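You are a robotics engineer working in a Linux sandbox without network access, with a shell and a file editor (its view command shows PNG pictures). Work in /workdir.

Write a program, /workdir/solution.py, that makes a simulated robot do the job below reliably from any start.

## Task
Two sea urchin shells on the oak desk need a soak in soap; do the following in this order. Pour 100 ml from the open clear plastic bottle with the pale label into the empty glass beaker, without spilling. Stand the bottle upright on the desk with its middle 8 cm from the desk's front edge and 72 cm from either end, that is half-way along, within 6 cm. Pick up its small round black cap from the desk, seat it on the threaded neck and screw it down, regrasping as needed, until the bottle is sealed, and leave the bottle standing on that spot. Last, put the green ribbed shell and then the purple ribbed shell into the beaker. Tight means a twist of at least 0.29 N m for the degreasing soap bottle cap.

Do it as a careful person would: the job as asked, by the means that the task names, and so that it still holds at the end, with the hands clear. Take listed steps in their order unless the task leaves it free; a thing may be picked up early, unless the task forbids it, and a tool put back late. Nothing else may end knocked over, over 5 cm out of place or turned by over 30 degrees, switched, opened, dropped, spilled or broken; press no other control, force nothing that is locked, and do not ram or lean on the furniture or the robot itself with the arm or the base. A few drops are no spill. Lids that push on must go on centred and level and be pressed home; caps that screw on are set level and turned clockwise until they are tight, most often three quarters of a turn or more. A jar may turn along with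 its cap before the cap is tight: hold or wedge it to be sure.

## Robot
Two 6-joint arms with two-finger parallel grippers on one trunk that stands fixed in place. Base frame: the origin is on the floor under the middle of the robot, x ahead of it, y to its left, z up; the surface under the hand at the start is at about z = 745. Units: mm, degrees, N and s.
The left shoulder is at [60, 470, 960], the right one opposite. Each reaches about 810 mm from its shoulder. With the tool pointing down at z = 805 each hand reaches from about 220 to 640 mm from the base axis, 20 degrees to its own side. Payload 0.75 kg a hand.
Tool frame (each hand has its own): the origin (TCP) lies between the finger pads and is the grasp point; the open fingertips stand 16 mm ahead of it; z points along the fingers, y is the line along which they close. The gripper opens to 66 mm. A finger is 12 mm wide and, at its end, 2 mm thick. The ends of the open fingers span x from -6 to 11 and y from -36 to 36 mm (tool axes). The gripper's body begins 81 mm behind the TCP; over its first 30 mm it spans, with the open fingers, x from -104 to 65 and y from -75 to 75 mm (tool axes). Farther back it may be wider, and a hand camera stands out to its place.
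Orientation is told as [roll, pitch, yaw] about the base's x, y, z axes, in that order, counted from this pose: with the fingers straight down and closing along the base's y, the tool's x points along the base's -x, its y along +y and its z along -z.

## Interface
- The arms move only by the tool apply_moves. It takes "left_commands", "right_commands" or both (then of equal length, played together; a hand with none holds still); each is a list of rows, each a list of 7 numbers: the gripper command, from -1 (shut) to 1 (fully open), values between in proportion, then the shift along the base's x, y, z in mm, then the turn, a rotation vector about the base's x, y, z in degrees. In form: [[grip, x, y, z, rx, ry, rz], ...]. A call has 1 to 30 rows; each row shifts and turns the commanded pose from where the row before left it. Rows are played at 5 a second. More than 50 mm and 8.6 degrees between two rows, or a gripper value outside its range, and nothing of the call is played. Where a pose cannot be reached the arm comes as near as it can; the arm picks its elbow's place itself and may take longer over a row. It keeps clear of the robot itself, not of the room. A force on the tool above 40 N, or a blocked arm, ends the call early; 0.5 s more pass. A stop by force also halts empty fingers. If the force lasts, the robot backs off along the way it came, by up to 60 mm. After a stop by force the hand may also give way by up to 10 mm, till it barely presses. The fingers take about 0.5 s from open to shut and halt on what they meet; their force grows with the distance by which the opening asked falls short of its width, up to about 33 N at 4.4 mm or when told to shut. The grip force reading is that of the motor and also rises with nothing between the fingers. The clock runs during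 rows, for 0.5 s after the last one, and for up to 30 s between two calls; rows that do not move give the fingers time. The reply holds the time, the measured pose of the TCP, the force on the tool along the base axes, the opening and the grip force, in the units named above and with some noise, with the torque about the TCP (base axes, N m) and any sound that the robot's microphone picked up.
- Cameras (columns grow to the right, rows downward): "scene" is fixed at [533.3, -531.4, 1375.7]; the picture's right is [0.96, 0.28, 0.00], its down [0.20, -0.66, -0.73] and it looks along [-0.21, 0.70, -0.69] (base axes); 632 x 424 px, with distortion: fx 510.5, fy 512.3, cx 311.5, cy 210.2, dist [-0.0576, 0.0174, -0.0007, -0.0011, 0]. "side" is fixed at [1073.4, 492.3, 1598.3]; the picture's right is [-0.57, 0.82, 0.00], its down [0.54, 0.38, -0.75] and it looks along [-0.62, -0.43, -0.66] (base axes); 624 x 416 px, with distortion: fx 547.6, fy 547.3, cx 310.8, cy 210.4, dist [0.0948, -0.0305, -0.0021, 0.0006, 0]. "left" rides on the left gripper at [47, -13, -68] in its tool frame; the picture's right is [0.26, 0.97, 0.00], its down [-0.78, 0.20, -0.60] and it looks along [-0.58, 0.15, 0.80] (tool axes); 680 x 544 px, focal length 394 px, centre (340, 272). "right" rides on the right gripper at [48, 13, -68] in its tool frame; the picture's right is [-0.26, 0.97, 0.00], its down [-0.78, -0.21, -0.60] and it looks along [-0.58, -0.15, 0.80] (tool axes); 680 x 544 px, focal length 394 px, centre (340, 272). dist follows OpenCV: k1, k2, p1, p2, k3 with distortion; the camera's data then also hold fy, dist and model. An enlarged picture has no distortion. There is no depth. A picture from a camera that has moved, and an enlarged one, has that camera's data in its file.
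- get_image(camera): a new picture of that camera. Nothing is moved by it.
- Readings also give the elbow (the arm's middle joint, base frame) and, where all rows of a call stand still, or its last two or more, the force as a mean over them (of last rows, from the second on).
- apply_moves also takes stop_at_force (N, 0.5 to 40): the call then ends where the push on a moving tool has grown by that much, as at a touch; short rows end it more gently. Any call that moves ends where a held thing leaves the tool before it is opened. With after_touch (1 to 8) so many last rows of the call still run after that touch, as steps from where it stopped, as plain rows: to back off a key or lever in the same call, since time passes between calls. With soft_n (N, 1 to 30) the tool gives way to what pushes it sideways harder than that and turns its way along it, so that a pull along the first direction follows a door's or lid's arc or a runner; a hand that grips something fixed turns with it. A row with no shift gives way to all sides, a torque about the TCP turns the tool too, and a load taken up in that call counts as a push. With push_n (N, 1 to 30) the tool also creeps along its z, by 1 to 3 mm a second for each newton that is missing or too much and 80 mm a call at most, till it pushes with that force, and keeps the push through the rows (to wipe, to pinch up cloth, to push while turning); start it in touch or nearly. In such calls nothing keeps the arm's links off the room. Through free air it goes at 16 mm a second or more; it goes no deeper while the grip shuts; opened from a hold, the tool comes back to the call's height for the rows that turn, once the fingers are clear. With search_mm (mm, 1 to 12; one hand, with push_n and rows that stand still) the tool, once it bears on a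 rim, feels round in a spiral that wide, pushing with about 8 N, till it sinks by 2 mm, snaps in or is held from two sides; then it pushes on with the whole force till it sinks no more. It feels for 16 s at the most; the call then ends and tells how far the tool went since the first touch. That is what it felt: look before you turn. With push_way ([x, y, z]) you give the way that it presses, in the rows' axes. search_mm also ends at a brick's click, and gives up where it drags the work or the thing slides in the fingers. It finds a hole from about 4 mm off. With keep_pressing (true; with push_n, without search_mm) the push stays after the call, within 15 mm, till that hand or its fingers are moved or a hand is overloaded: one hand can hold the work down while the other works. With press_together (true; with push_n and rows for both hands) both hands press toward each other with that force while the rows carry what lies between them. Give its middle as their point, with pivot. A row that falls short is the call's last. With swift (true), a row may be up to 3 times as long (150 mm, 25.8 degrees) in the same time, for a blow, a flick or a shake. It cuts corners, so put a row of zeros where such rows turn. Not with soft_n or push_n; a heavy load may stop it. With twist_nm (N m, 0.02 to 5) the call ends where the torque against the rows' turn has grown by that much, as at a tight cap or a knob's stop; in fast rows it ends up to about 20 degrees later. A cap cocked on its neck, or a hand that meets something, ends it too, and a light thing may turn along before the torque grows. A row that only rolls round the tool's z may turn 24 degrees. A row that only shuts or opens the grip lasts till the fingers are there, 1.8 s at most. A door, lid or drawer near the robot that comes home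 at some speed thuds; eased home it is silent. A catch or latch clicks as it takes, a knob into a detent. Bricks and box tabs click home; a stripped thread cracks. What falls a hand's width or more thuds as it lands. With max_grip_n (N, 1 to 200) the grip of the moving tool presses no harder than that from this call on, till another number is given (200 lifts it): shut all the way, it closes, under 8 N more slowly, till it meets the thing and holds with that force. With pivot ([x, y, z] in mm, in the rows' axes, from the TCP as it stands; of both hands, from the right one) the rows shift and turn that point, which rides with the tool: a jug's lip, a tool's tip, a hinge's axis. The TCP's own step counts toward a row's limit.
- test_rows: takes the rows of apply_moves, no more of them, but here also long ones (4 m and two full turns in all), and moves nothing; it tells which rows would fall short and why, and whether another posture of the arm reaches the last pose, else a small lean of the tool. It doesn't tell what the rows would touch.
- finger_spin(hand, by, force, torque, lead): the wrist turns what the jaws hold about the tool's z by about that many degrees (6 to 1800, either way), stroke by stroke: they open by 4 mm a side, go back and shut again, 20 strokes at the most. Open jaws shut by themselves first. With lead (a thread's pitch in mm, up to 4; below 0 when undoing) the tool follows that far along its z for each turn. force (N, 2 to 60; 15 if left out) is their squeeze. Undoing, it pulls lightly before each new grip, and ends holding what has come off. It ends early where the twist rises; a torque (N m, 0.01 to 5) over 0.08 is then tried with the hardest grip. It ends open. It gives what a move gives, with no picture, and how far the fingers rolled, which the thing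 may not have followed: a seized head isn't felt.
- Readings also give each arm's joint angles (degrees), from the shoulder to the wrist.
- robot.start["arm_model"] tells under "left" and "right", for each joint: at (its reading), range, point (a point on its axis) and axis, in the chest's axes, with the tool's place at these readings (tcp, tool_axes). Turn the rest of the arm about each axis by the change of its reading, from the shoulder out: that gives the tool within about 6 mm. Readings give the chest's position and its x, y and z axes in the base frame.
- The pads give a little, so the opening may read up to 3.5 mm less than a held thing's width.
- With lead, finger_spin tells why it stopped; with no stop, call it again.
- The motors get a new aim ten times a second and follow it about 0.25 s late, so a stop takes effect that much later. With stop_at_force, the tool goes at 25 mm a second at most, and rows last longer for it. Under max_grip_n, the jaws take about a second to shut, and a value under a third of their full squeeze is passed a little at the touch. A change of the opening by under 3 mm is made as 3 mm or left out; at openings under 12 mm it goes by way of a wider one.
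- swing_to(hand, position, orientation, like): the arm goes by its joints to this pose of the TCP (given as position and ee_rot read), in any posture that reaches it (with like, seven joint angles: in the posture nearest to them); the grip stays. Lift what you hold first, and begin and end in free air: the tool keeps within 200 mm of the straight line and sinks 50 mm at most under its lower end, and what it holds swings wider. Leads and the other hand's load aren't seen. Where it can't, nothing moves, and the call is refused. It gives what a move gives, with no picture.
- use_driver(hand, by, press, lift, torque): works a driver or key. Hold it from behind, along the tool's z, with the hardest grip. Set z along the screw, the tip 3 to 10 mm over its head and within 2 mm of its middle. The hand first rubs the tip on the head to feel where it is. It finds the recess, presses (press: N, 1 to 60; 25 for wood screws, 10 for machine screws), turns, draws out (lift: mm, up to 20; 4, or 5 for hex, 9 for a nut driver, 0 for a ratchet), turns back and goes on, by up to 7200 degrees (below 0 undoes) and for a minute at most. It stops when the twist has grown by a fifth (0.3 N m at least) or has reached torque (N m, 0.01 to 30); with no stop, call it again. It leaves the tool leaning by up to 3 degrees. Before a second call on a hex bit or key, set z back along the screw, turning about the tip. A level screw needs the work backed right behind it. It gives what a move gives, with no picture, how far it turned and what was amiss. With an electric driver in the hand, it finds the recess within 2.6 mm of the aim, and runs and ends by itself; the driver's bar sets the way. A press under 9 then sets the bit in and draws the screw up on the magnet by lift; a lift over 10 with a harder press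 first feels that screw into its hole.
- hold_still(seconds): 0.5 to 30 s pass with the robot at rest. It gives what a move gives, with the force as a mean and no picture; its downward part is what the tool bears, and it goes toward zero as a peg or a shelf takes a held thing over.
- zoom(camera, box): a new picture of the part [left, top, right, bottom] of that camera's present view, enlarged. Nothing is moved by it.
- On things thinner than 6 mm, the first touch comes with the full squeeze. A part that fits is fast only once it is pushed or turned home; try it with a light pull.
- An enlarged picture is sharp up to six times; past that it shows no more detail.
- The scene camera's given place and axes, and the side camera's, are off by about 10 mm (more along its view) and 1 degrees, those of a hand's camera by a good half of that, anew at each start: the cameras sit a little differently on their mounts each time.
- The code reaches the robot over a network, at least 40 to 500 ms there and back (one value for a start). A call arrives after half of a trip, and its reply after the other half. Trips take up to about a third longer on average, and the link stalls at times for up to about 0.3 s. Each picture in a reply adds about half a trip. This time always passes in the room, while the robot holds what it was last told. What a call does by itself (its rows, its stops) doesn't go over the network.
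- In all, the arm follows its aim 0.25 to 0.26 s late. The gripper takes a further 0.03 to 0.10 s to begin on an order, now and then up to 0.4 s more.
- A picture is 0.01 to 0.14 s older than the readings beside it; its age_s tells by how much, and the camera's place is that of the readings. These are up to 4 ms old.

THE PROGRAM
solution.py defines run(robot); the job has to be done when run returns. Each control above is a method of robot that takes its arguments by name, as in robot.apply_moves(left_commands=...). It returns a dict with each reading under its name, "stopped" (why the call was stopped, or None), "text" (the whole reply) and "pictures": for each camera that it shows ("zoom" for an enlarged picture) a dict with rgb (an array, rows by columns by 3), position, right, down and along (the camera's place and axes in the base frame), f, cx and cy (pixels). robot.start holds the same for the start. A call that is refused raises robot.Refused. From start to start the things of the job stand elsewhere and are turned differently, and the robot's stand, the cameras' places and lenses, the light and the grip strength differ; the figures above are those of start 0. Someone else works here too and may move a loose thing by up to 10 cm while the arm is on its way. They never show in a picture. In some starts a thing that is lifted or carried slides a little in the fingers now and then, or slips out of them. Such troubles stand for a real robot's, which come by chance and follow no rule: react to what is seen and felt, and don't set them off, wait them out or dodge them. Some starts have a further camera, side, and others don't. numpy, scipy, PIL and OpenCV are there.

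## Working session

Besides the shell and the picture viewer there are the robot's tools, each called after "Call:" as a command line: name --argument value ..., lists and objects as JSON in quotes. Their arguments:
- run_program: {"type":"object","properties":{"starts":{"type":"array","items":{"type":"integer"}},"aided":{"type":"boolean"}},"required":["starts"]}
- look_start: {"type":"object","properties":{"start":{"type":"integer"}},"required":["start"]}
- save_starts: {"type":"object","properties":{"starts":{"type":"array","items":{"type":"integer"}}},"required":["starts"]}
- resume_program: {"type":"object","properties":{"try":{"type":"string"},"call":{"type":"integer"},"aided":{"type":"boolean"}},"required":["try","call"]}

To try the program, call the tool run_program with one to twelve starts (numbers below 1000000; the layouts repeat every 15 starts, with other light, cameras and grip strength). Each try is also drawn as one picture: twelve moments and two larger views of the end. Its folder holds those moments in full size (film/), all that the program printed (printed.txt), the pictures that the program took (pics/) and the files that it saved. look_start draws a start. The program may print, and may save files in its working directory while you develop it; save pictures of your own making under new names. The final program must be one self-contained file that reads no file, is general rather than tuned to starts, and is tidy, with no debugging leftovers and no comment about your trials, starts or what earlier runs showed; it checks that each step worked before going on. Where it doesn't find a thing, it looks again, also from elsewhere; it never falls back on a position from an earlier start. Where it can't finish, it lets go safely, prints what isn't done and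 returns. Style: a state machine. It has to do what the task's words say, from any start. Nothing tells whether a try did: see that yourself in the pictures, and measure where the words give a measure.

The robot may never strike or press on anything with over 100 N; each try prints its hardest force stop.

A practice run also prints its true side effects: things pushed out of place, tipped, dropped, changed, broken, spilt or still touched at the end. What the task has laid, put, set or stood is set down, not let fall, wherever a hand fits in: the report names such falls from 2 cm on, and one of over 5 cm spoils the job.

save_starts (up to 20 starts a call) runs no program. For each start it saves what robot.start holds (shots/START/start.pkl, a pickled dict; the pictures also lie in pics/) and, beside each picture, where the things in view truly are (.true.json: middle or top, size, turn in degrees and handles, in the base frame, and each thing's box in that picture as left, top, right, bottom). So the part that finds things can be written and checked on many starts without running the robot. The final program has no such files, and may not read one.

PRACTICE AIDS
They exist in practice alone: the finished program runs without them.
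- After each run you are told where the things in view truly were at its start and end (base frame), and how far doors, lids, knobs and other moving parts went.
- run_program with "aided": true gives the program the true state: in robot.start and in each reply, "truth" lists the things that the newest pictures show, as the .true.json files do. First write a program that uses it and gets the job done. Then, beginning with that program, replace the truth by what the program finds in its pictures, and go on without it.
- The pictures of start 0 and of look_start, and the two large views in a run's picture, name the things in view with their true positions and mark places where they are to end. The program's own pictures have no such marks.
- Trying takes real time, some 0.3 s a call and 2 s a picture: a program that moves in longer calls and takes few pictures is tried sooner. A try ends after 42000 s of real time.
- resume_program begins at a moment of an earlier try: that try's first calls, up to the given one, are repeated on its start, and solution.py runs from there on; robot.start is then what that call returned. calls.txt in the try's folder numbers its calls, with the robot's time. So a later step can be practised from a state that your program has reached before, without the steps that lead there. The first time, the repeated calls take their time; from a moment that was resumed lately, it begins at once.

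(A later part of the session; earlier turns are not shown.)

```bash
cd /workdir; ls -la . src dev; wc -l src/*.py; cat src/p00_head.py src/p10_geom.py src/p20_arm.py
```

```text
.:
total 44
drwxr-xr-x 10 agent agent 4096 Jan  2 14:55 .
drwxr-xr-x 22 root  root  4096 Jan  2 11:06 ..
drwxr-xr-x  3 agent agent 4096 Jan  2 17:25 dev
drwxr-xr-x  2 agent agent 4096 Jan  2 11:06 pics
drwxr-xr-x 34 agent agent 4096 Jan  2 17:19 runs
drwxr-xr-x 22 agent agent 4096 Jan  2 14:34 shots
-rw-r--r--  1 agent agent  605 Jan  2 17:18 solution.py
drwxr-xr-x  2 agent agent 4096 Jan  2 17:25 src
drwxr-xr-x  3 agent agent 4096 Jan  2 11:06 start0
drwxr-xr-x  3 agent agent 4096 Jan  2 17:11 tools
drwxr-xr-x  2 agent agent 4096 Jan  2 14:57 view

dev:
total 100
drwxr-xr-x  3 agent agent 4096 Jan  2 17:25 .
drwxr-xr-x 10 agent agent 4096 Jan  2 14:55 ..
drwxr-xr-x  2 agent agent 4096 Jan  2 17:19 __pycache__
-rw-r--r--  1 agent agent  483 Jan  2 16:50 cal_all.py
-rw-r--r--  1 agent agent 3015 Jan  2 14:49 errs.py
-rw-r--r--  1 agent agent 1931 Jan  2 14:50 fit.py
-rw-r--r--  1 agent agent 1718 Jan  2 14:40 kin.py
-rw-r--r--  1 agent agent 2381 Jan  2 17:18 lib.py
-rw-r--r--  1 agent agent 5182 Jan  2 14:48 sfm.py
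-rw-r--r--  1 agent agent  622 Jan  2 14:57 t_cal.py
-rw-r--r--  1 agent agent  942 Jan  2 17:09 t_crop.py
-rw-r--r--  1 agent agent 2258 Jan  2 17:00 t_desk.py
-rw-r--r--  1 agent agent  445 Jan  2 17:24 t_edge.py
-rw-r--r--  1 agent agent  590 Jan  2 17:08 t_find.py
-rw-r--r--  1 agent agent 1240 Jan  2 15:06 t_grip.py
-rw-r--r--  1 agent agent 1389 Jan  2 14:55 t_kin.py
-rw-r--r--  1 agent agent  690 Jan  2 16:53 t_map.py
-rw-r--r--  1 agent agent 1086 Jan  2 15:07 t_obj.py
-rw-r--r--  1 agent agent 1010 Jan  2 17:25 t_plan.py
-rw-r--r--  1 agent agent  816 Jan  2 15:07 t_plate.py
-rw-r--r--  1 agent agent 1486 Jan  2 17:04 t_prof.py
-rw-r--r--  1 agent agent 3147 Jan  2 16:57 t_rich.py
-rw-r--r--  1 agent agent  231 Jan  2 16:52 t_show.py
-rw-r--r--  1 agent agent  569 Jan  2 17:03 t_w.py

src:
total 80
drwxr-xr-x  2 agent agent 4096 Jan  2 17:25 .
drwxr-xr-x 10 agent agent 4096 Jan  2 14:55 ..
-rw-r--r--  1 agent agent  840 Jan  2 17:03 p00_head.py
-rw-r--r--  1 agent agent 6551 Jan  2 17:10 p10_geom.py
-rw-r--r--  1 agent agent 6553 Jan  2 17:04 p20_arm.py
-rw-r--r--  1 agent agent 5316 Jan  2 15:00 p30_calib.py
-rw-r--r--  1 agent agent 4427 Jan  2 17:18 p40_rig.py
-rw-r--r--  1 agent agent 9857 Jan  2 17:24 p50_sight.py
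-rw-r--r--  1 agent agent 7742 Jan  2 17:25 p60_world.py
-rw-r--r--  1 agent agent 7349 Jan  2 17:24 p70_crew.py
-rw-r--r--  1 agent agent 2897 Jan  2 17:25 p75_hold.py
-rw-r--r--  1 agent agent 1933 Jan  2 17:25 p80_pour.py
   22 src/p00_head.py
  148 src/p10_geom.py
  141 src/p20_arm.py
  108 src/p30_calib.py
   95 src/p40_rig.py
  211 src/p50_sight.py
  146 src/p60_world.py
  151 src/p70_crew.py
   67 src/p75_hold.py
   41 src/p80_pour.py
 1130 total
"""Pour soap into a beaker, stand and cap the bottle, and put two shells in to soak.

The hand cameras first calibrate the arms (the zero errors of the joints and the
cameras' mounts), so that things can be measured and reached to about a millimetre.
A state machine (class Job) then does the steps in turn and checks each of them.
Units are mm, degrees, N and ml; places are in the robot's base frame.
"""
import itertools
from dataclasses import dataclass

import cv2
import numpy as np
from scipy import ndimage, sparse
from scipy.optimize import least_squares
from scipy.sparse.csgraph import dijkstra
from scipy.spatial.distance import cdist
from scipy.spatial.transform import Rotation


POUR_ML = 100.0
DESK_HEIGHT, DESK_LENGTH = 745.0, 1440.0
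SPOT_DEPTH = 80.0           # the bottle is to stand this far from the desk's front edge

# ---------------------------------------------------------------------------
# Geometry
# ---------------------------------------------------------------------------

UP = np.array([0.0, 0.0, 1.0])
TOOL_DOWN = np.diag([-1.0, 1.0, -1.0])      # the tool's axes at orientation [0, 0, 0]


def axis_turn(axis, angle):
    """Rotation about base axis 0, 1 or 2; angle may be an array."""
    angle = np.radians(angle)
    cos, sin = np.cos(angle), np.sin(angle)
    i, j = (axis + 1) % 3, (axis + 2) % 3
    turn = np.zeros(np.shape(angle) + (3, 3))
    turn[..., axis, axis] = 1.0
    turn[..., i, i] = turn[..., j, j] = cos
    turn[..., j, i], turn[..., i, j] = sin, -sin
    return turn


def from_rotvec(vector):
    return Rotation.from_rotvec(np.array(vector, float), degrees=True).as_matrix()


def to_rotvec(turn):
    return Rotation.from_matrix(turn).as_rotvec(degrees=True)


def flipped(matrix):
    return np.swapaxes(matrix, -1, -2)


def unit(vector):
    return vector / np.maximum(np.linalg.norm(vector, axis=-1, keepdims=True), 1e-9)


def heading(angle):
    """Level unit vector at this angle from the base's x."""
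    angle = np.radians(angle)
    return np.stack([np.cos(angle), np.sin(angle), np.zeros_like(angle)], axis=-1)


def bearing(vector):
    return np.degrees(np.arctan2(vector[..., 1], vector[..., 0]))


def wrapped(angle):
    return (angle + 180.0) % 360.0 - 180.0


def level_distance(a, b):
    return np.linalg.norm((np.asarray(a) - b)[..., :2], axis=-1)


def tool_axes(azimuth, dip, roll=0.0):
    """Axes of a tool that points towards azimuth, dip below level, rolled about its z."""
    return axis_turn(2, azimuth) @ axis_turn(1, dip - 90.0) @ TOOL_DOWN @ axis_turn(2, roll)


def grid(*values):
    """Every combination of the given values, as one flat array for each."""
    return [part.ravel() for part in np.meshgrid(*map(np.float64, values), indexing="ij")]


class Kinematics:
    """Closed-form kinematics of one arm. Joint vectors have six angles, counted the
    same way round on both arms; all methods also take stacks of them."""

    USED = [0, 1, 3, 4, 5, 6]               # of the seven joint readings
    FLANGE = np.array([[0.0, 0.0, 1.0], [0.0, 1.0, 0.0], [-1.0, 0.0, 0.0]])

    def __init__(self, model, chest):
        points = np.array(model["point"]) + chest
        self.shoulder, elbow, wrist = points[1], points[3], points[5]
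        mirror = np.sign(model["axis"][0][2])
        self.signs = np.array([mirror, 1.0, 1.0, mirror, 1.0, mirror])
        self.limits = np.sort(np.array(model["range"])[self.USED] * self.signs[:, None])
        self.upper_arm = np.linalg.norm(elbow - self.shoulder)
        self.forearm = np.linalg.norm(wrist - elbow)
        self.hand = np.linalg.norm(np.array(model["tcp"]) + chest - wrist)
        lean = np.degrees(np.arccos((elbow - self.shoulder)[2] / self.upper_arm))
        ahead = (elbow - self.shoulder) @ heading(mirror * model["at"][0])
        self.crank = np.copysign(lean, ahead) - model["at"][1]

    def from_reading(self, angles):
        return np.array(angles, float)[self.USED] * self.signs

    def to_reading(self, joints):
        return np.insert(joints * self.signs, 2, 0.0).tolist()

    def chain(self, joints):
        """TCP, tool axes, and the elbow's and the wrist's places."""
        joints = np.moveaxis(np.asarray(joints, float), -1, 0)
        waist = axis_turn(2, joints[0])
        upper = waist @ axis_turn(1, joints[1] + self.crank)
        fore = waist @ axis_turn(1, joints[1] + joints[2] - 90.0)
        elbow = self.shoulder + self.upper_arm * upper[..., 2]
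        wrist = elbow + self.forearm * fore[..., 0]
        axes = (fore @ axis_turn(0, joints[3]) @ axis_turn(1, joints[4])
                @ axis_turn(0, joints[5]) @ self.FLANGE)
        return wrist + self.hand * axes[..., 2], axes, elbow, wrist

    def forward(self, joints):
        return self.chain(joints)[:2]

    def inverse(self, place, axes, bend=1.0):
        """Elbow-up joints (NaN out of reach); bend is the sign of the wrist's bend."""
        span = place - self.hand * axes[..., 2] - self.shoulder
        out, far = np.hypot(span[..., 0], span[..., 1]), np.linalg.norm(span, axis=-1)
        a, b = self.upper_arm, self.forearm
        with np.errstate(invalid="ignore"):
            at_shoulder = np.degrees(np.arccos((a * a + far * far - b * b) / (2 * a * far)))
            at_elbow = np.degrees(np.arccos((a * a + b * b - far * far) / (2 * a * b)))
        waist = bearing(span)
        shoulder = np.degrees(np.arctan2(out, span[..., 2])) - at_shoulder - self.crank
        elbow = 180.0 - at_elbow + self.crank
        fore = axis_turn(2, waist) @ axis_turn(1, shoulder + elbow - 90.0)
        rest = flipped(fore) @ axes @ self.FLANGE.T
        roll = np.arctan2(bend * rest[..., 1, 0], -bend * rest[..., 2, 0])
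        pitch = bend * np.arccos(np.clip(rest[..., 0, 0], -1.0, 1.0))
        spin = np.arctan2(bend * rest[..., 0, 1], bend * rest[..., 0, 2])
        return np.stack([waist, shoulder, elbow, *np.degrees([roll, pitch, spin])], axis=-1)

    def straight(self, poses, bend):
        """Closely spaced joints on the straight lines through these (place, axes)."""
        parts = []
        for (start, start_axes), (end, end_axes) in zip(poses, poses[1:]):
            turn = to_rotvec(end_axes @ start_axes.T)
            count = int(max(np.linalg.norm(end - start), 2.0 * np.linalg.norm(turn)) / 6.0) + 2
            share = np.linspace(0.0, 1.0, count)[1:, None]
            parts.append(self.inverse(start + share * (end - start),
                                      from_rotvec(share * turn) @ start_axes, bend))
        return np.vstack(parts)

    def weight_torques(self, joints):
        """Rough torque (N m) that the arm's own weight puts on each joint."""
        _, axes, elbow, wrist = self.chain(joints)
        hinge = heading(joints[0] + 90.0)
        along = unit(wrist - elbow)
        spindles = [UP, hinge, hinge, along, from_rotvec(along * joints[3]) @ hinge, axes[:, 2]]
        pivots = [self.shoulder, self.shoulder, elbow, wrist, wrist, wrist]
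        masses = [(0.0, self.shoulder), (0.8, 0.32 * self.shoulder + 0.68 * elbow),
                  (0.8, 0.65 * elbow + 0.35 * wrist), (0.3, 0.16 * elbow + 0.84 * wrist),
                  (0.4, wrist + 47.0 * axes[:, 2]), (0.85, wrist + axes @ [-20.0, 0.0, 115.0])]
        return np.array([sum(-9.81e-3 * kg * np.cross(at - pivots[j], UP) @ spindles[j]
                             for kg, at in masses[j:]) for j in range(6)])


# ---------------------------------------------------------------------------
# Arms and cameras
# ---------------------------------------------------------------------------

NO_LOAD = np.zeros((0, 4))
SIGHT_SLANT = 22.0      # the hand's camera sees best at this angle from the tool's z


class Setback(Exception):
    """A step did not work; the state machine decides how to go on."""


class Arm:
    """What is known of one arm: its readings, its calibration and its last order.

    The joints are soft and sticky, so each order leads the wanted angle by the joint's
    sag and friction. What that estimate misses is learnt from the readings."""

    SAG = np.array([0.0, 0.13, 0.075, 0.4, 0.3, 0.0])           # degrees per N m
    STICK = np.array([0.10, 0.45, 0.38, 0.13, 0.18, 0.14])      # degrees
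    STICK_PER_LOAD = np.array([0.0, 0.055, 0.0, 0.0, 0.0, 0.0])

    def __init__(self, name, start):
        self.name = name
        self.side = 1.0 if name == "left" else -1.0
        self.kin = Kinematics(start["arm_model"][name], np.array(start["chest position"]))
        self.zero = np.zeros(6)             # true joint angles less the readings
        self.mount = np.zeros(6)            # the camera's true shift and turn, tool axes
        self.grip = 1.0
        self.load = NO_LOAD                 # balls over what the hand holds, tool axes
        self.home = self.kin.inverse(np.array([300.0, self.side * 480.0, 1100.0]), TOOL_DOWN)
        self.way = np.ones(6)               # which way each joint last moved
        self.extra_lead = np.zeros((2, 6))  # learnt, for moving down and up
        self.read(start)
        self.resync()
        place, axes = self.pose
        self.read_camera = (start["pictures"][name]["position"] - place) @ axes

    def read(self, reply):
        self.read_place = np.array(reply[self.name + "_position"], float)
        self.width = reply[self.name + "_width"]
        self.force = np.array(reply.get(self.name + "_mean force", reply[self.name + "_force"]))
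        self.moment = np.array(reply[self.name + "_moment"])
        motor = self.kin.from_reading(reply[self.name + "_joint angles"])
        places = self.kin.forward(motor + np.vstack([np.zeros(6), 0.1 * np.eye(6)]))[0]
        slopes = (places[1:] - places[0]).T / 0.1
        self.motor = motor + np.linalg.pinv(slopes) @ (self.read_place - places[0])

    def resync(self):
        """Takes up the order anew after the robot has changed it by itself."""
        self.order = self.motor - self.SAG * self.kin.weight_torques(self.motor)

    @property
    def joints(self):
        return self.motor + self.zero

    @property
    def pose(self):
        return self.kin.forward(self.joints)

    @property
    def camera(self):
        """The camera's place in tool axes."""
        return self.read_camera + self.mount[:3]

    def solve(self, place, axes):
        """Joints for this pose in the arm's present posture."""
        return self.kin.inverse(place, axes, np.sign(self.joints[4]))

    def lead(self, motor, way):
        weight = self.kin.weight_torques(motor)
        stick = self.STICK + self.STICK_PER_LOAD * np.abs(weight)
        return way * stick - self.SAG * weight + np.where(way > 0, *self.extra_lead[::-1])

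    def orders_along(self, path):
        """The orders that make the joints follow a path of true angles."""
        orders, last = [], self.motor
        for motor in np.asarray(path) - self.zero:
            moves = np.abs(motor - last) > 0.03
            self.way = np.where(moves, np.sign(motor - last), self.way)
            last = np.where(moves, motor, last)
            orders.append(motor + self.lead(motor, self.way))
        return np.array(orders)

    def learn(self):
        """Called at rest in free air: keeps what the last lead lacked."""
        missed = self.order - self.motor - self.lead(self.motor, self.way)
        self.extra_lead[(self.way > 0).astype(int), np.arange(6)] += 0.8 * missed

    def rows(self, orders):
        """Rows of apply_moves that lead from the last order through these."""
        places, axes = self.kin.forward(np.vstack([self.order, orders]))
        turns = to_rotvec(axes[1:] @ flipped(axes[:-1]))
        grips = np.full((len(orders), 1), self.grip)
        return np.hstack([grips, np.diff(places, axis=0), turns]).tolist()

    def true_camera(self, motor, origin, axes, errors=None):
        """Where the hand's camera truly is, given its place as read (also for stacks)."""
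        zero, mount = (self.zero, self.mount) if errors is None else (errors[:6], errors[6:])
        read_place, read_axes = self.kin.forward(motor)
        place, tool = self.kin.forward(motor + zero)
        offset = np.einsum("...ji,...j->...i", read_axes, origin - read_place) + mount[:3]
        return (place + np.einsum("...ij,...j->...i", tool, offset),
                tool @ from_rotvec(mount[3:]) @ flipped(read_axes) @ axes)


class View:
    """One picture with its pinhole camera."""

    def __init__(self, picture, arm=None):
        self.rgb = np.ascontiguousarray(picture["rgb"])
        self.focal = np.array([picture["f"], picture.get("fy", picture["f"])], float)
        self.centre = np.array([picture["cx"], picture["cy"]]) - 0.5
        if np.any(picture.get("dist", 0.0)):
            matrix = np.vstack([np.column_stack([np.diag(self.focal), self.centre]), UP])
            self.rgb = cv2.undistort(self.rgb, matrix, np.array(picture["dist"], float))
        axes = np.column_stack([picture["right"], picture["down"], picture["along"]])
        self.read_origin = np.array(picture["position"], float)
        self.read_axes = Rotation.from_matrix(axes).as_matrix()
        self.arm = arm
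        if arm:
            self.motor, self.width = arm.motor, arm.width
        self.place()

    def place(self):
        """Sets the camera's pose from the arm's present calibration."""
        self.origin, self.axes, self.tones = self.read_origin, self.read_axes, None
        if self.arm:
            self.origin, self.axes = self.arm.true_camera(self.motor, self.origin, self.axes)

    def project(self, points):
        local = (np.asarray(points, float) - self.origin) @ self.axes
        depth = local[..., 2:]
        return np.where(depth > 1.0, local[..., :2] / np.maximum(depth, 1.0) * self.focal
                        + self.centre, -1e5)

    def local_rays(self, pixels):
        flat = (np.asarray(pixels, float) - self.centre) / self.focal
        return unit(np.concatenate([flat, np.ones_like(flat[..., :1])], axis=-1))
```

```bash
cd /workdir; cat src/p30_calib.py src/p40_rig.py
```

```text
# ---------------------------------------------------------------------------
# Self-calibration
# ---------------------------------------------------------------------------

# How far off things may be: six joint zeros, then the camera's shift and turn.
ERROR_SPREAD = np.array([0.5, 0.4, 0.5, 2.0, 2.0, 5.0, 7.0, 7.0, 8.0, 0.6, 0.6, 0.6])


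def features(view):
    grey = cv2.createCLAHE(2.0, (6, 6)).apply(cv2.cvtColor(view.rgb, cv2.COLOR_RGB2GRAY))
    sift = cv2.SIFT_create(2500, contrastThreshold=0.015, enable_precise_upscale=True)
    points, looks = sift.detectAndCompute(grey, None)
    if len(points) < 2:
        return np.zeros((2, 2)), np.zeros((2, 128), np.float32)
    return np.array([p.pt for p in points]), np.sqrt(looks / looks.sum(axis=1, keepdims=True))


def matched_rays(one, other, found_one, found_other, most=40):
    """Camera rays of the spots that two views share, or None if there are too few."""
    likeness = found_one[1] @ found_other[1].T
    index = np.arange(len(likeness))
    best = likeness.argmax(axis=1)
    mutual = likeness.argmax(axis=0)[best] == index
    first = likeness[index, best]
    likeness[index, best] = -1.0
    good = mutual & (1.0 - first < 0.64 * (1.0 - likeness.max(axis=1)))
    pixels_a, pixels_b = found_one[0][good], found_other[0][best[good]]
    rays_a, rays_b = one.local_rays(pixels_a), other.local_rays(pixels_b)
    skew = np.cross(rays_a @ one.axes.T, rays_b @ other.axes.T) @ unit(other.origin - one.origin)
    on_fingers = np.linalg.norm(pixels_a - pixels_b, axis=1) < 4.0
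    keep = (np.abs(skew) < 0.2) & ~on_fingers
    rays_a, rays_b, pixels_a = rays_a[keep], rays_b[keep], pixels_a[keep]
    if len(rays_a) < 12:
        return None
    _, fits = cv2.findEssentialMat(rays_a[:, :2] / rays_a[:, 2:], rays_b[:, :2] / rays_b[:, 2:],
                                   np.eye(3), cv2.USAC_MAGSAC, 0.999, 1.5 / one.focal[0])
    if fits is None or fits.sum() < 12:
        return None
    # Spread the chosen matches over the picture: one from each cell first.
    fits = np.flatnonzero(fits)
    cells = (pixels_a[fits] // 50) @ [1, 100]
    rank = np.array([np.sum(cells[:k] == cells[k]) for k in range(len(cells))])
    chosen = fits[np.argsort(rank, kind="stable")[:most]]
    return rays_a[chosen], rays_b[chosen]


class Calibration:
    """Finds both arms' errors from the spots that pictures of the hand cameras share:
    with the right errors, the two rays to each spot meet."""

    def __init__(self, arms):
        self.arms = arms
        self.views, self.found, self.pairs = [], [], []
        self.covariance = np.diag(np.tile(ERROR_SPREAD, 2) ** 2)

    def add(self, view):
        found = features(view)
        for k, other in enumerate(self.views):
            if np.linalg.norm(other.origin - view.origin) > 20.0:
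                rays = matched_rays(other, view, self.found[k], found)
                if rays:
                    self.pairs.append((np.full(len(rays[0]), k),
                                       np.full(len(rays[0]), len(self.views)), *rays))
        self.views.append(view)
        self.found.append(found)

    def solve(self):
        if not self.pairs:
            return
        first, second, rays_a, rays_b = map(np.concatenate, zip(*self.pairs))
        motor = np.array([v.motor for v in self.views])
        read_origin = np.array([v.read_origin for v in self.views])
        read_axes = np.array([v.read_axes for v in self.views])
        spread = np.tile(ERROR_SPREAD, 2)

        def misses(scaled):
            origin, axes = read_origin.copy(), read_axes.copy()
            for arm, errors in zip(self.arms, (scaled * spread).reshape(2, -1)):
                own = np.array([v.arm is arm for v in self.views])
                origin[own], axes[own] = arm.true_camera(motor[own], origin[own], axes[own], errors)
            a = np.einsum("nij,nj->ni", axes[first], rays_a)
            b = np.einsum("nij,nj->ni", axes[second], rays_b)
            base = unit(origin[second] - origin[first])
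            off_a, off_b = np.cross(base, a), np.cross(base, b)
            slope = np.sqrt(np.sum(off_a ** 2 + off_b ** 2, axis=1))
            return np.degrees(np.sum(off_a * b, axis=1) / np.maximum(slope, 0.1))

        scaled = np.zeros(len(spread))
        for reach in np.r_[np.geomspace(4.0, 0.1, 12), [0.1] * 4]:
            miss = misses(scaled)
            slopes = np.column_stack([(misses(scaled + step) - miss) / 1e-3
                                      for step in 1e-3 * np.eye(len(spread))])
            weight = 1.0 / (4.0 * (reach ** 2 + miss ** 2))
            normal = slopes.T @ (slopes * weight[:, None]) + np.eye(len(spread))
            scaled -= np.linalg.solve(normal, slopes.T @ (weight * miss) + scaled)
        self.covariance = np.linalg.inv(normal) * np.outer(spread, spread)
        self.agreement = np.mean(np.abs(miss) < 0.25)
        for arm, errors in zip(self.arms, (scaled * spread).reshape(2, -1)):
            arm.zero, arm.mount = errors[:6], errors[6:]
        for view in self.views:
            view.place()

    def doubt(self, arm):
        """How well (mm) the fingertips' place is known as seen from the arm's camera."""
        first = 12 * self.arms.index(arm)
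        return np.sqrt(np.diag(self.covariance)[first + 6:first + 9].max())


# ---------------------------------------------------------------------------
# Moving and looking
# ---------------------------------------------------------------------------

class Rig:
    """The robot's controls in terms of true joint angles and true camera poses."""

    def __init__(self, robot):
        self.robot = robot
        self.arms = [Arm(name, robot.start) for name in ("left", "right")]
        self.reply = robot.start

    def other(self, arm):
        return self.arms[1 - self.arms.index(arm)]

    def call(self, control, **arguments):
        try:
            self.reply = getattr(self.robot, control)(**arguments)
        except self.robot.Refused as refusal:
            raise Setback(f"{control} was refused: {refusal}") from None
        for arm in self.arms:
            arm.read(self.reply)
        return self.reply

    def send(self, arm, orders, rest=0, **options):
        """Plays orders, then rest rows at the last one. Returns why it stopped, if it did."""
        run_up = np.linspace(arm.order, orders[0], int(np.abs(orders[0] - arm.order).max() / 9) + 2)
        orders = np.vstack([run_up[1:-1], orders, np.tile(orders[-1], (rest, 1))])
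        for first in range(0, len(orders), 30):
            part = orders[first:first + 30]
            reply = self.call("apply_moves", **{arm.name + "_commands": arm.rows(part)}, **options)
            arm.order = part[-1]
            if reply["stopped"]:
                arm.resync()
                return reply["stopped"]
        return None

    def follow(self, arm, path, speed=30.0, rest=1, **options):
        """Moves through the joint angles of path, at up to speed mm a row."""
        path = np.vstack([arm.joints, path])
        fine = np.vstack([np.linspace(a, b, 8, endpoint=False) for a, b in zip(path, path[1:])]
                         + [path[-1:]])
        travel = np.linalg.norm(np.diff(arm.kin.forward(fine)[0], axis=0), axis=1)
        swing = np.abs(np.diff(fine, axis=0))
        swing = np.maximum(swing.max(axis=1), to_turned(arm.kin.forward(fine)[1]))
        along = np.r_[0.0, np.cumsum(np.maximum(travel, 4.5 * swing) + 1e-6)]
        count = int(np.ceil(along[-1] / speed + 1.0))
        pace = np.minimum(np.minimum(np.arange(count) + 1, count - np.arange(count)), 2)
        stations = np.cumsum(pace) / pace.sum() * along[-1]
        steps = np.column_stack([np.interp(stations, along, column) for column in fine.T])
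        stopped = self.send(arm, arm.orders_along(steps), rest, **options)
        if stopped and not options:
            raise Setback(f"the {arm.name} arm was stopped: {stopped}")
        return stopped

    def settle(self, arm, joints, within=0.8):
        """Corrects the arm, in free air, until its tool is within so many mm of the aim."""
        place, axes = arm.kin.forward(joints)
        for _ in range(6):
            arm.learn()
            now_place, now_axes = arm.pose
            if (np.linalg.norm(now_place - place) < within
                    and np.linalg.norm(to_rotvec(now_axes @ axes.T)) < 0.6 * within):
                return
            self.send(arm, arm.orders_along([joints]), rest=3)

    def pause(self, seconds):
        self.call("hold_still", seconds=seconds)

    def set_grip(self, arm, opening, force=200.0):
        """Opens the fingers to so many mm; 0 shuts them on what they meet."""
        arm.grip = float(np.clip(opening / 33.0 - 1.0, -1.0, 1.0))
        self.send(arm, arm.order[None], rest=6 if opening == 0 else 3, max_grip_n=force)

    def look(self, arm):
        return View(self.robot.get_image(camera=arm.name)["pictures"][arm.name], arm)

    def zoom(self, view, points):
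        """An enlarged picture of these points, from the hand camera that took view."""
        pixels = view.project(points)
        size = view.rgb.shape[1::-1]
        half = np.maximum(np.ptp(pixels, axis=0) / 2.0 + 4.0, np.array(size) / 12.0)
        middle = (pixels.min(axis=0) + pixels.max(axis=0)) / 2.0
        box = np.clip([middle - half, middle + half], 0, size)
        if np.any(box[1] - box[0] < 30.0):
            return view
        reply = self.robot.zoom(camera=view.arm.name, box=box.astype(int).ravel().tolist())
        return View(reply["pictures"]["zoom"], view.arm)


def to_turned(axes):
    """Angles between the successive orientations of a stack."""
    return np.linalg.norm(to_rotvec(axes[1:] @ flipped(axes[:-1])), axis=1)
```

```bash
cd /workdir; cat src/p50_sight.py src/p60_world.py
```

```text
# ---------------------------------------------------------------------------
# Finding things
# ---------------------------------------------------------------------------

# Cross-sections of a finger of the open gripper: z, x from and to, y from and to.
FINGER = [(16, -2, 8, 33, 35), (0, -9, 11, 33, 42), (-30, -21, 17, 36, 54),
          (-50, -28, 26, 38, 60), (-66, -21, 19, 38, 60)]


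def unhidden(view):
    """Mask of the pixels that the hand's own fingers do not hide."""
    mask = np.ones(view.rgb.shape[:2], np.uint8)
    place, axes = view.arm.kin.forward(view.motor + view.arm.zero)
    corners = np.array([(x, y + view.width / 2.0 - 33.0, z + 1.0) for z, x0, x1, y0, y1 in FINGER
                        for x in (x0 - 1, x1 + 1) for y in (y0 - 1, y1 + 1)])
    for side in (1, -1):
        local = (place + (corners * [1, side, 1]) @ axes.T - view.origin) @ view.axes
        pixels = local[:, :2] / np.maximum(local[:, 2:], 5.0) * view.focal + view.centre
        cv2.fillConvexPoly(mask, cv2.convexHull(pixels.astype(np.int32)), 0)
    return mask > 0


def tones(view):
    """Log brightness, log red/green and log blue/green; NaN behind the fingers."""
    if view.tones is None:
        logs = np.log(cv2.GaussianBlur(view.rgb.astype(np.float32), (0, 0), 0.7) + 8.0)
        red, green, blue = np.moveaxis(logs, -1, 0)
        view.tones = np.dstack([0.4 * red + 0.45 * green + 0.15 * blue, red - green, blue - green])
        view.tones[~unhidden(view)] = np.nan
    return view.tones


def sampled(image, pixels):
    """The image at these pixels (an array of rows of them); NaN outside it."""
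    return cv2.remap(image, pixels.astype(np.float32), None, cv2.INTER_LINEAR,
                     borderValue=(np.nan,) * 4)


def circle(radius, count, axis=UP):
    first = unit(np.cross(axis, heading(30.0) if abs(axis[2]) > 0.7 else UP))
    spokes = heading(np.arange(count) * 360.0 / count)
    return radius * spokes @ np.array([first, np.cross(axis, first), axis])


def darkness(tone):
    return -tone[..., 0]


def blackness(tone):
    return 0.7 * (tone[..., 2] - tone[..., 1] - tone[..., 0])


def greenness(tone):
    return -2.0 * (0.55 * tone[..., 1] + 0.45 * tone[..., 2])


def purpleness(tone):
    return np.minimum(-greenness(tone), 2.0 * tone[..., 2] + 0.2).clip(-0.1)


class Ring:
    """A thin dark ring, by which a clear thing is found."""

    all_round = 0.3                 # the extra weight of its faintest quarter
    spans = (4.0, 1.2, 0.4)         # how far each round of the fit searches

    def __init__(self, height, radius, gap, least_fit):
        self.height, self.radius, self.least_fit = height, radius, least_fit
        self.radii = (radius - gap, radius, radius + gap)
        self.shade = darkness

    @staticmethod
    def contrast(inner, on, outer):
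        return np.tanh((on - np.maximum(inner, outer)).clip(-0.03) / 0.3)

    def probes(self, view, centre, axis, span):
        return [circle(radius, 48, axis) for radius in self.radii]


class Lump:
    """A solid round thing that stands out by its shade. Its profile lists radius and
    height above the middle."""

    all_round = 2.0
    spans = (10.0, 3.5, 1.2, 0.4)

    def __init__(self, height, profile, shade, least_fit):
        self.height, self.profile, self.shade, self.least_fit = height, profile, shade, least_fit
        self.radius = max(radius for radius, _ in profile)
        self.radii = (0.0, 0.65 * self.radius, self.radius + 10.0)

    @staticmethod
    def contrast(inner, on, outer):
        return np.tanh((np.minimum(inner, on) - outer).clip(-0.1) / 0.6)

    def probes(self, view, centre, axis, span):
        """Points just inside and just outside the outline that this view has of it."""
        surface = np.vstack([circle(r, 90, axis) + z * axis for r, z in self.profile])
        outward = circle(1.0, 48, unit(centre - view.origin))
        outline = surface[(unit(centre + surface - view.origin) @ outward.T).argmax(axis=0)]
        gap = max(0.4 * span, np.linalg.norm(centre - view.origin) / view.focal[0])
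        return [outline - 2.0 * gap * outward, outline - gap * outward, outline + gap * outward]


def scan(shape, views, low, high, z, step=1.25):
    """The few places, in a level rectangle at height z, where the views show the shape
    best, each with its score."""
    pad = int(shape.radii[-1] / step) + 2
    xs, ys = (np.arange(a - pad * step, b + pad * step, step) for a, b in zip(low, high))
    places = np.dstack([*np.meshgrid(xs, ys, indexing="ij"), np.full((len(xs), len(ys)), z)])
    shifts = [np.round(circle(radius / step, 16)[:, :2]).astype(int) + pad for radius in shape.radii]
    rows, cols = len(xs) - 2 * pad, len(ys) - 2 * pad
    total, seen = np.zeros((2, 16, rows, cols), np.float32)
    for view in views:
        laid = sampled(shape.shade(tones(view)), view.project(places))
        laid[level_distance(places, view.origin) > 1.7 * (view.origin[2] - z)] = np.nan
        for k, spoke in enumerate(zip(*shifts)):
            score = shape.contrast(*(laid[i:i + rows, j:j + cols] for i, j in spoke))
            known = ~np.isnan(score)
            np.add(total[k], score, out=total[k], where=known)
            seen[k] += known
    spokes = np.sort(total / (seen + 1.0), axis=0)
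    score = spokes.mean(axis=0) + shape.all_round * spokes[:4].mean(axis=0)
    peaks = (score == ndimage.maximum_filter(score, 25)) & (score > 0.65 * score.max())
    found = zip(places[pad:-pad, pad:-pad][peaks], score[peaks])
    return sorted(found, key=lambda peak: -peak[1])[:3]


def refine(shape, views, centre, axis=UP, free=np.eye(3)[:2]):
    """Shifts the shape along the free directions until it fits the views best. Gives its
    place, how well it fits (up to 1), and how many whole outlines of it were in sight."""
    steps = np.column_stack(grid(*[np.linspace(-1.0, 1.0, 9)] * len(free))) @ free
    for span in shape.spans:
        trials = centre + span * steps
        scores = np.hstack([shape.contrast(*(
            shape.shade(sampled(tones(view), view.project(trials[:, None] + probe)))
            for probe in shape.probes(view, centre, axis, span))) for view in views])
        seen = np.sum(~np.isnan(scores), axis=1)
        fit = np.nansum(scores, axis=1) / (seen + 4.0)
        centre = trials[fit.argmax()]
    return centre, fit.max(), seen[fit.argmax()] / 48.0


def shell_profile(radius, height):
    lift = np.radians(np.arange(-60.0, 91.0, 15.0))
    return list(zip(radius * np.cos(lift), height / 2.0 * np.sin(lift)))


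SHAPES = {"purple shell": Lump(12.0, shell_profile(21.0, 25.0), purpleness, 0.2),
          "green shell": Lump(11.5, shell_profile(20.0, 24.0), greenness, 0.12),
          "cap": Lump(8.0, [(17.0, -8.0), (17.0, 8.0)], blackness, 0.3),
          "bottle": Ring(142.0, 15.3, 2.6, 0.2),
          "beaker": Ring(94.3, 34.8, 2.8, 0.12)}


def warmth_at(view, places):
    """How much like oak these places look; NaN where the robot's plate hides them."""
    warmth = cv2.GaussianBlur(tones(view)[..., 1] - tones(view)[..., 2], (0, 0), 1.0)
    laid = sampled(warmth, view.project(places))
    drop = view.origin[2] - places[..., 2]
    over = view.origin + (places - view.origin) * ((view.origin[2] - PLATE[1, 2]) / drop)[..., None]
    hidden = ((np.minimum(over[..., 0], places[..., 0]) < PLATE[1, 0] + 15.0)
              & (np.abs(over[..., 1]) < PLATE[1, 1] + 15.0))
    laid[hidden | (level_distance(places, view.origin) > 3.0 * drop)] = np.nan
    return laid


def seen_mean(values):
    """Mean over the views that show a value; near 0 where few do."""
    return np.nansum(values, axis=0) / (np.sum(~np.isnan(values), axis=0) + 0.5)


def front_edge(views, things, z):
    """The strongest straight border of oak in front of the things: a point on it, and
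    the direction into the desk."""
    xs, ys = np.arange(0.0, 1100.0, 5.0), np.arange(-800.0, 900.0, 5.0)
    places = np.dstack([*np.meshgrid(xs, ys, indexing="ij"), np.full((len(xs), len(ys)), z)])
    slopes = seen_mean([np.tanh(np.array(np.gradient(warmth_at(v, places))) / 0.08) for v in views])
    steep = np.hypot(*slopes) > 0.1
    lines = []
    for inward in heading(np.arange(-75.0, 75.0, 0.5)):
        nearest = things[np.argmin(things @ inward)]
        bins = np.round((nearest - places[steep]) @ inward / 5.0).astype(int)
        votes = np.bincount(bins.clip(0, 70), slopes[:, steep].T @ inward[:2], 71)
        best = 1 + votes[1:-1].argmax()
        lines.append((votes[best], nearest - (5.0 * best - 4.0) * inward, inward))
    _, point, inward = max(lines, key=lambda line: line[0])
    return np.r_[point[:2], z], inward


def edge_middle(views, point, inward):
    """The middle of the desk's front edge, and whether an end of it was clearly seen.
    The given point of the edge has oak on both sides of it."""
    along = np.arange(-1600.0, 1600.0, 5.0)
    stations = point + along[:, None] * np.cross(UP, inward)
    places = stations + np.array([10.0, 18.0, 26.0])[:, None, None] * inward
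    warmth = np.array([warmth_at(view, places).mean(axis=0) for view in views])
    for arm in {view.arm for view in views}:
        own = np.array([view.arm is arm for view in views])
        warmth[own] -= np.nanmedian(warmth[own][:, np.abs(along) < 400.0])
    oak = seen_mean(np.clip(2.0 + warmth / 0.14, -1.0, 1.0))
    rise = np.tanh((np.roll(warmth, -2, axis=1) - np.roll(warmth, 2, axis=1)) / 0.25)
    half = int(DESK_LENGTH / 10.0)
    ends = np.array([np.roll(seen_mean(rise), half), -np.roll(seen_mean(rise), -half)])
    fit = np.convolve(oak, np.ones(2 * half + 1), "same") + 30.0 * ends.sum(axis=0)
    best = fit.argmax()
    rival = fit[np.abs(along - along[best]) > 30.0].max()
    log("edge", ends[:, best], fit[best] - rival)
    return stations[best], ends[:, best].max() > 0.55 and fit[best] > rival + 10.0


# ---------------------------------------------------------------------------
# Keeping clear
# ---------------------------------------------------------------------------

# Balls (x, y, z, radius) that cover one open finger and the rest of the hand, tool axes.
FINGER_BALLS = np.array([(3, 35, 12, 5), (1, 38, 0, 9), (7, 42, -17, 10), (-7, 42, -17, 10),
                         (10, 46, -35, 11), (-13, 46, -35, 11), (14, 49, -54, 13),
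                         (-17, 49, -54, 13), (8, 49, -70, 14), (-9, 49, -70, 14)], float)
HAND_BALLS = np.array([(-2, y, -93, 26) for y in (-54, -27, 0, 27, 54)]
                      + [(-5, 0, -125, 35), (-7, 0, -160, 35), (0, 0, -200, 42),
                         (-85, 0, -113, 31), (-50, 0, -120, 20)], float)
# Upright cylinders (radius, height) that cover each thing.
SOLIDS = {"bottle": [(30, 115), (24, 132), (17, 162)], "beaker": [(39, 95)], "cap": [(17, 16)],
          "green shell": [(21, 24)], "purple shell": [(22, 25)]}
PLATE = np.array([(-230, -595, 785), (190, 595, 835)], float)   # the arms stand on it
FLAT_CLUTTER = 18.0         # height of keyboards, mats and papers
WORK_DEPTH = 490.0          # tall office things stand farther from the front edge than this
LEAST_ELBOW = 37.0          # with a straighter arm, friction reads as a large force
UNREACHABLE = -1000.0


@dataclass
class Desk:
    spot: np.ndarray        # where the bottle is to stand
    inward: np.ndarray

    def depth(self, points):
        """How far these points lie behind the front edge."""
        return (points - self.spot) @ self.inward + SPOT_DEPTH


class World:
    """Where things stand, and which poses and paths keep clear of them."""

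    def __init__(self, arms):
        self.arms = arms
        self.top = DESK_HEIGHT
        self.desk = None
        self.places = {}    # the middle of the foot of each thing that stands on the desk
        self.random = np.random.default_rng(0)

    @staticmethod
    def balls(arm, joints, opening=None, load=None):
        """Centres and radii of balls over the arm, and how many of them, at the head of
        the list, belong to its fingers and their load."""
        finger = FINGER_BALLS + [0, (arm.width if opening is None else opening) / 2 - 33, 0, 0]
        load = arm.load if load is None else load
        camera = np.r_[arm.camera + [4.0, 0.0, -9.0], 18.0]
        local = np.vstack([finger, finger * [1, -1, 1, 1], load, HAND_BALLS, camera])
        place, axes, elbow, wrist = (part[..., None, :] for part in arm.kin.chain(joints))
        share = np.linspace(0.0, 0.85, 6)[:, None]
        centres = np.concatenate([place + local[:, :3] @ flipped(axes[..., 0, :]),
                                  elbow + share * (wrist - elbow),
                                  elbow + 0.6 * share * (arm.kin.shoulder - elbow)], axis=-2)
        return centres, np.r_[local[:, 3], [38.0] * 6, [45.0] * 6], 2 * len(finger) + len(load)

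    def gaps(self, centres, radii, ignore=(), crowd=None):
        """How far each ball is from the nearest thing, or ball of the crowd."""
        gap = np.linalg.norm(centres - centres.clip(*PLATE), axis=-1)
        for name, foot in self.places.items():
            if name not in ignore:
                apart = level_distance(centres, foot)
                for radius, height in SOLIDS[name]:
                    out, up = apart - radius, centres[..., 2] - foot[2] - height
                    gap = np.minimum(gap, np.hypot(out.clip(0), up.clip(0)))
        if crowd is not None:
            apart = cdist(np.nan_to_num(centres).reshape(-1, 3), crowd[0].reshape(-1, 3))
            sizes = np.broadcast_to(crowd[1], crowd[0].shape[:-1]).ravel()
            gap = np.minimum(gap, (apart - sizes).min(axis=1).reshape(gap.shape))
        return gap - radii

    def crowd(self, arm):
        """The balls of the other arm as it stands."""
        other = self.arms[1 - self.arms.index(arm)]
        return self.balls(other, other.joints)

    def room(self, arm, joints, opening=None, load=None, ignore=(), low=False, crowd=None):
        """The least clearance of the arm in each of these postures. With low, the fingers
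        and their load may come down to the desk."""
        lowest, highest = arm.kin.limits.T
        fits = np.all((joints > lowest + 2.5) & (joints < highest - 2.5), axis=-1)
        fits &= (joints[..., 2] > LEAST_ELBOW) & (np.abs(joints[..., 0]) < 110.0)
        centres, radii, tips = self.balls(arm, joints[fits], opening, load)
        floor = 2.0 * (centres[..., 2] - radii - self.top - FLAT_CLUTTER)   # known best
        if low:
            floor[..., :tips] = np.inf
        gap = np.minimum(self.gaps(centres, radii, ignore, crowd), floor)
        if self.desk:
            gap = np.minimum(gap, WORK_DEPTH - self.desk.depth(centres) - radii)
        room = np.full(fits.shape, UNREACHABLE)
        room[fits] = gap.min(axis=-1)
        return room

    def route(self, arm, goal, ignore=()):
        """Postures that lead the arm to goal through free air, or None."""
        crowd = self.crowd(arm)
        ends = np.array([arm.joints, goal])
        margin = min(25.0, self.room(arm, ends, ignore=ignore, crowd=crowd).min() - 3.0)
        raised = ends[:, None] - np.outer([5.0, 12.0, 24.0], [0, 1, 0, 0, 0, 0])
        share = self.random.random((80, 1))
        strewn = (raised[0, 2] + share * (raised[1, 2] - raised[0, 2])
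                  + self.random.normal(0.0, 1.0, (80, 6)) * [20, 20, 25, 15, 25, 15])
        extra = np.vstack([*raised, arm.home, strewn])
        nodes = np.vstack([ends, extra[self.room(arm, extra, ignore=ignore, crowd=crowd) > margin]])
        lengths = joint_distance(nodes[:, None], nodes) + 5.0
        for _ in range(300):
            total, before = dijkstra(lengths, indices=1, return_predecessors=True)
            if np.isinf(total[0]):
                break
            chain = [0]
            while chain[-1] != 1:
                chain.append(before[chain[-1]])
            for a, b in zip(chain, chain[1:]):
                line = np.linspace(nodes[a], nodes[b], int(lengths[a, b] / 1.5) + 2)[1:]
                if self.room(arm, line, ignore=ignore, crowd=crowd).min() < margin:
                    lengths[a, b] = lengths[b, a] = np.inf
                    break
            else:
                return nodes[chain[1:]]
        return None

    def vantages(self, arm, target, distances, elevations, ignore=(), crowd=None, breadth=25.0):
        """Free postures from which the arm's camera has a clear sight of target, and the
        camera's place in each. Elevation is the angle by which the sight slopes down."""
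        crowd = self.crowd(arm) if crowd is None else crowd
        azimuth, elevation, distance, spin, bend = grid(
            np.arange(-180, 180, 15), elevations, distances, np.arange(-150, 151, 30), (1, -1))
        sight = tool_axes(azimuth, elevation, spin)
        axes = sight @ axis_turn(1, SIGHT_SLANT)
        eyes = target - distance[:, None] * sight[..., 2]
        joints = arm.kin.inverse(eyes - axes @ arm.camera, axes, bend)
        keep = ((joints[:, 2] > LEAST_ELBOW + 8.0) & (np.abs(joints[:, 3]) < 100.0)
                & (np.abs(joints[:, 4]) > 12.0) & (eyes[:, 0] > PLATE[1, 0]))
        joints, eyes = joints[keep], eyes[keep]
        keep = self.room(arm, joints, crowd=crowd) > 30.0
        joints, eyes = joints[keep], eyes[keep]
        share = np.linspace(0.1, 0.95, 12)
        line = eyes[:, None] + share[:, None] * (target - eyes)[:, None]
        keep = self.gaps(line, breadth * share, ignore, crowd).min(axis=-1) > 0.0
        return joints[keep], eyes[keep]


def joint_distance(a, b):
    return np.linalg.norm((a - b) * [1.0, 1.0, 0.8, 0.5, 0.5, 0.3], axis=-1)
```

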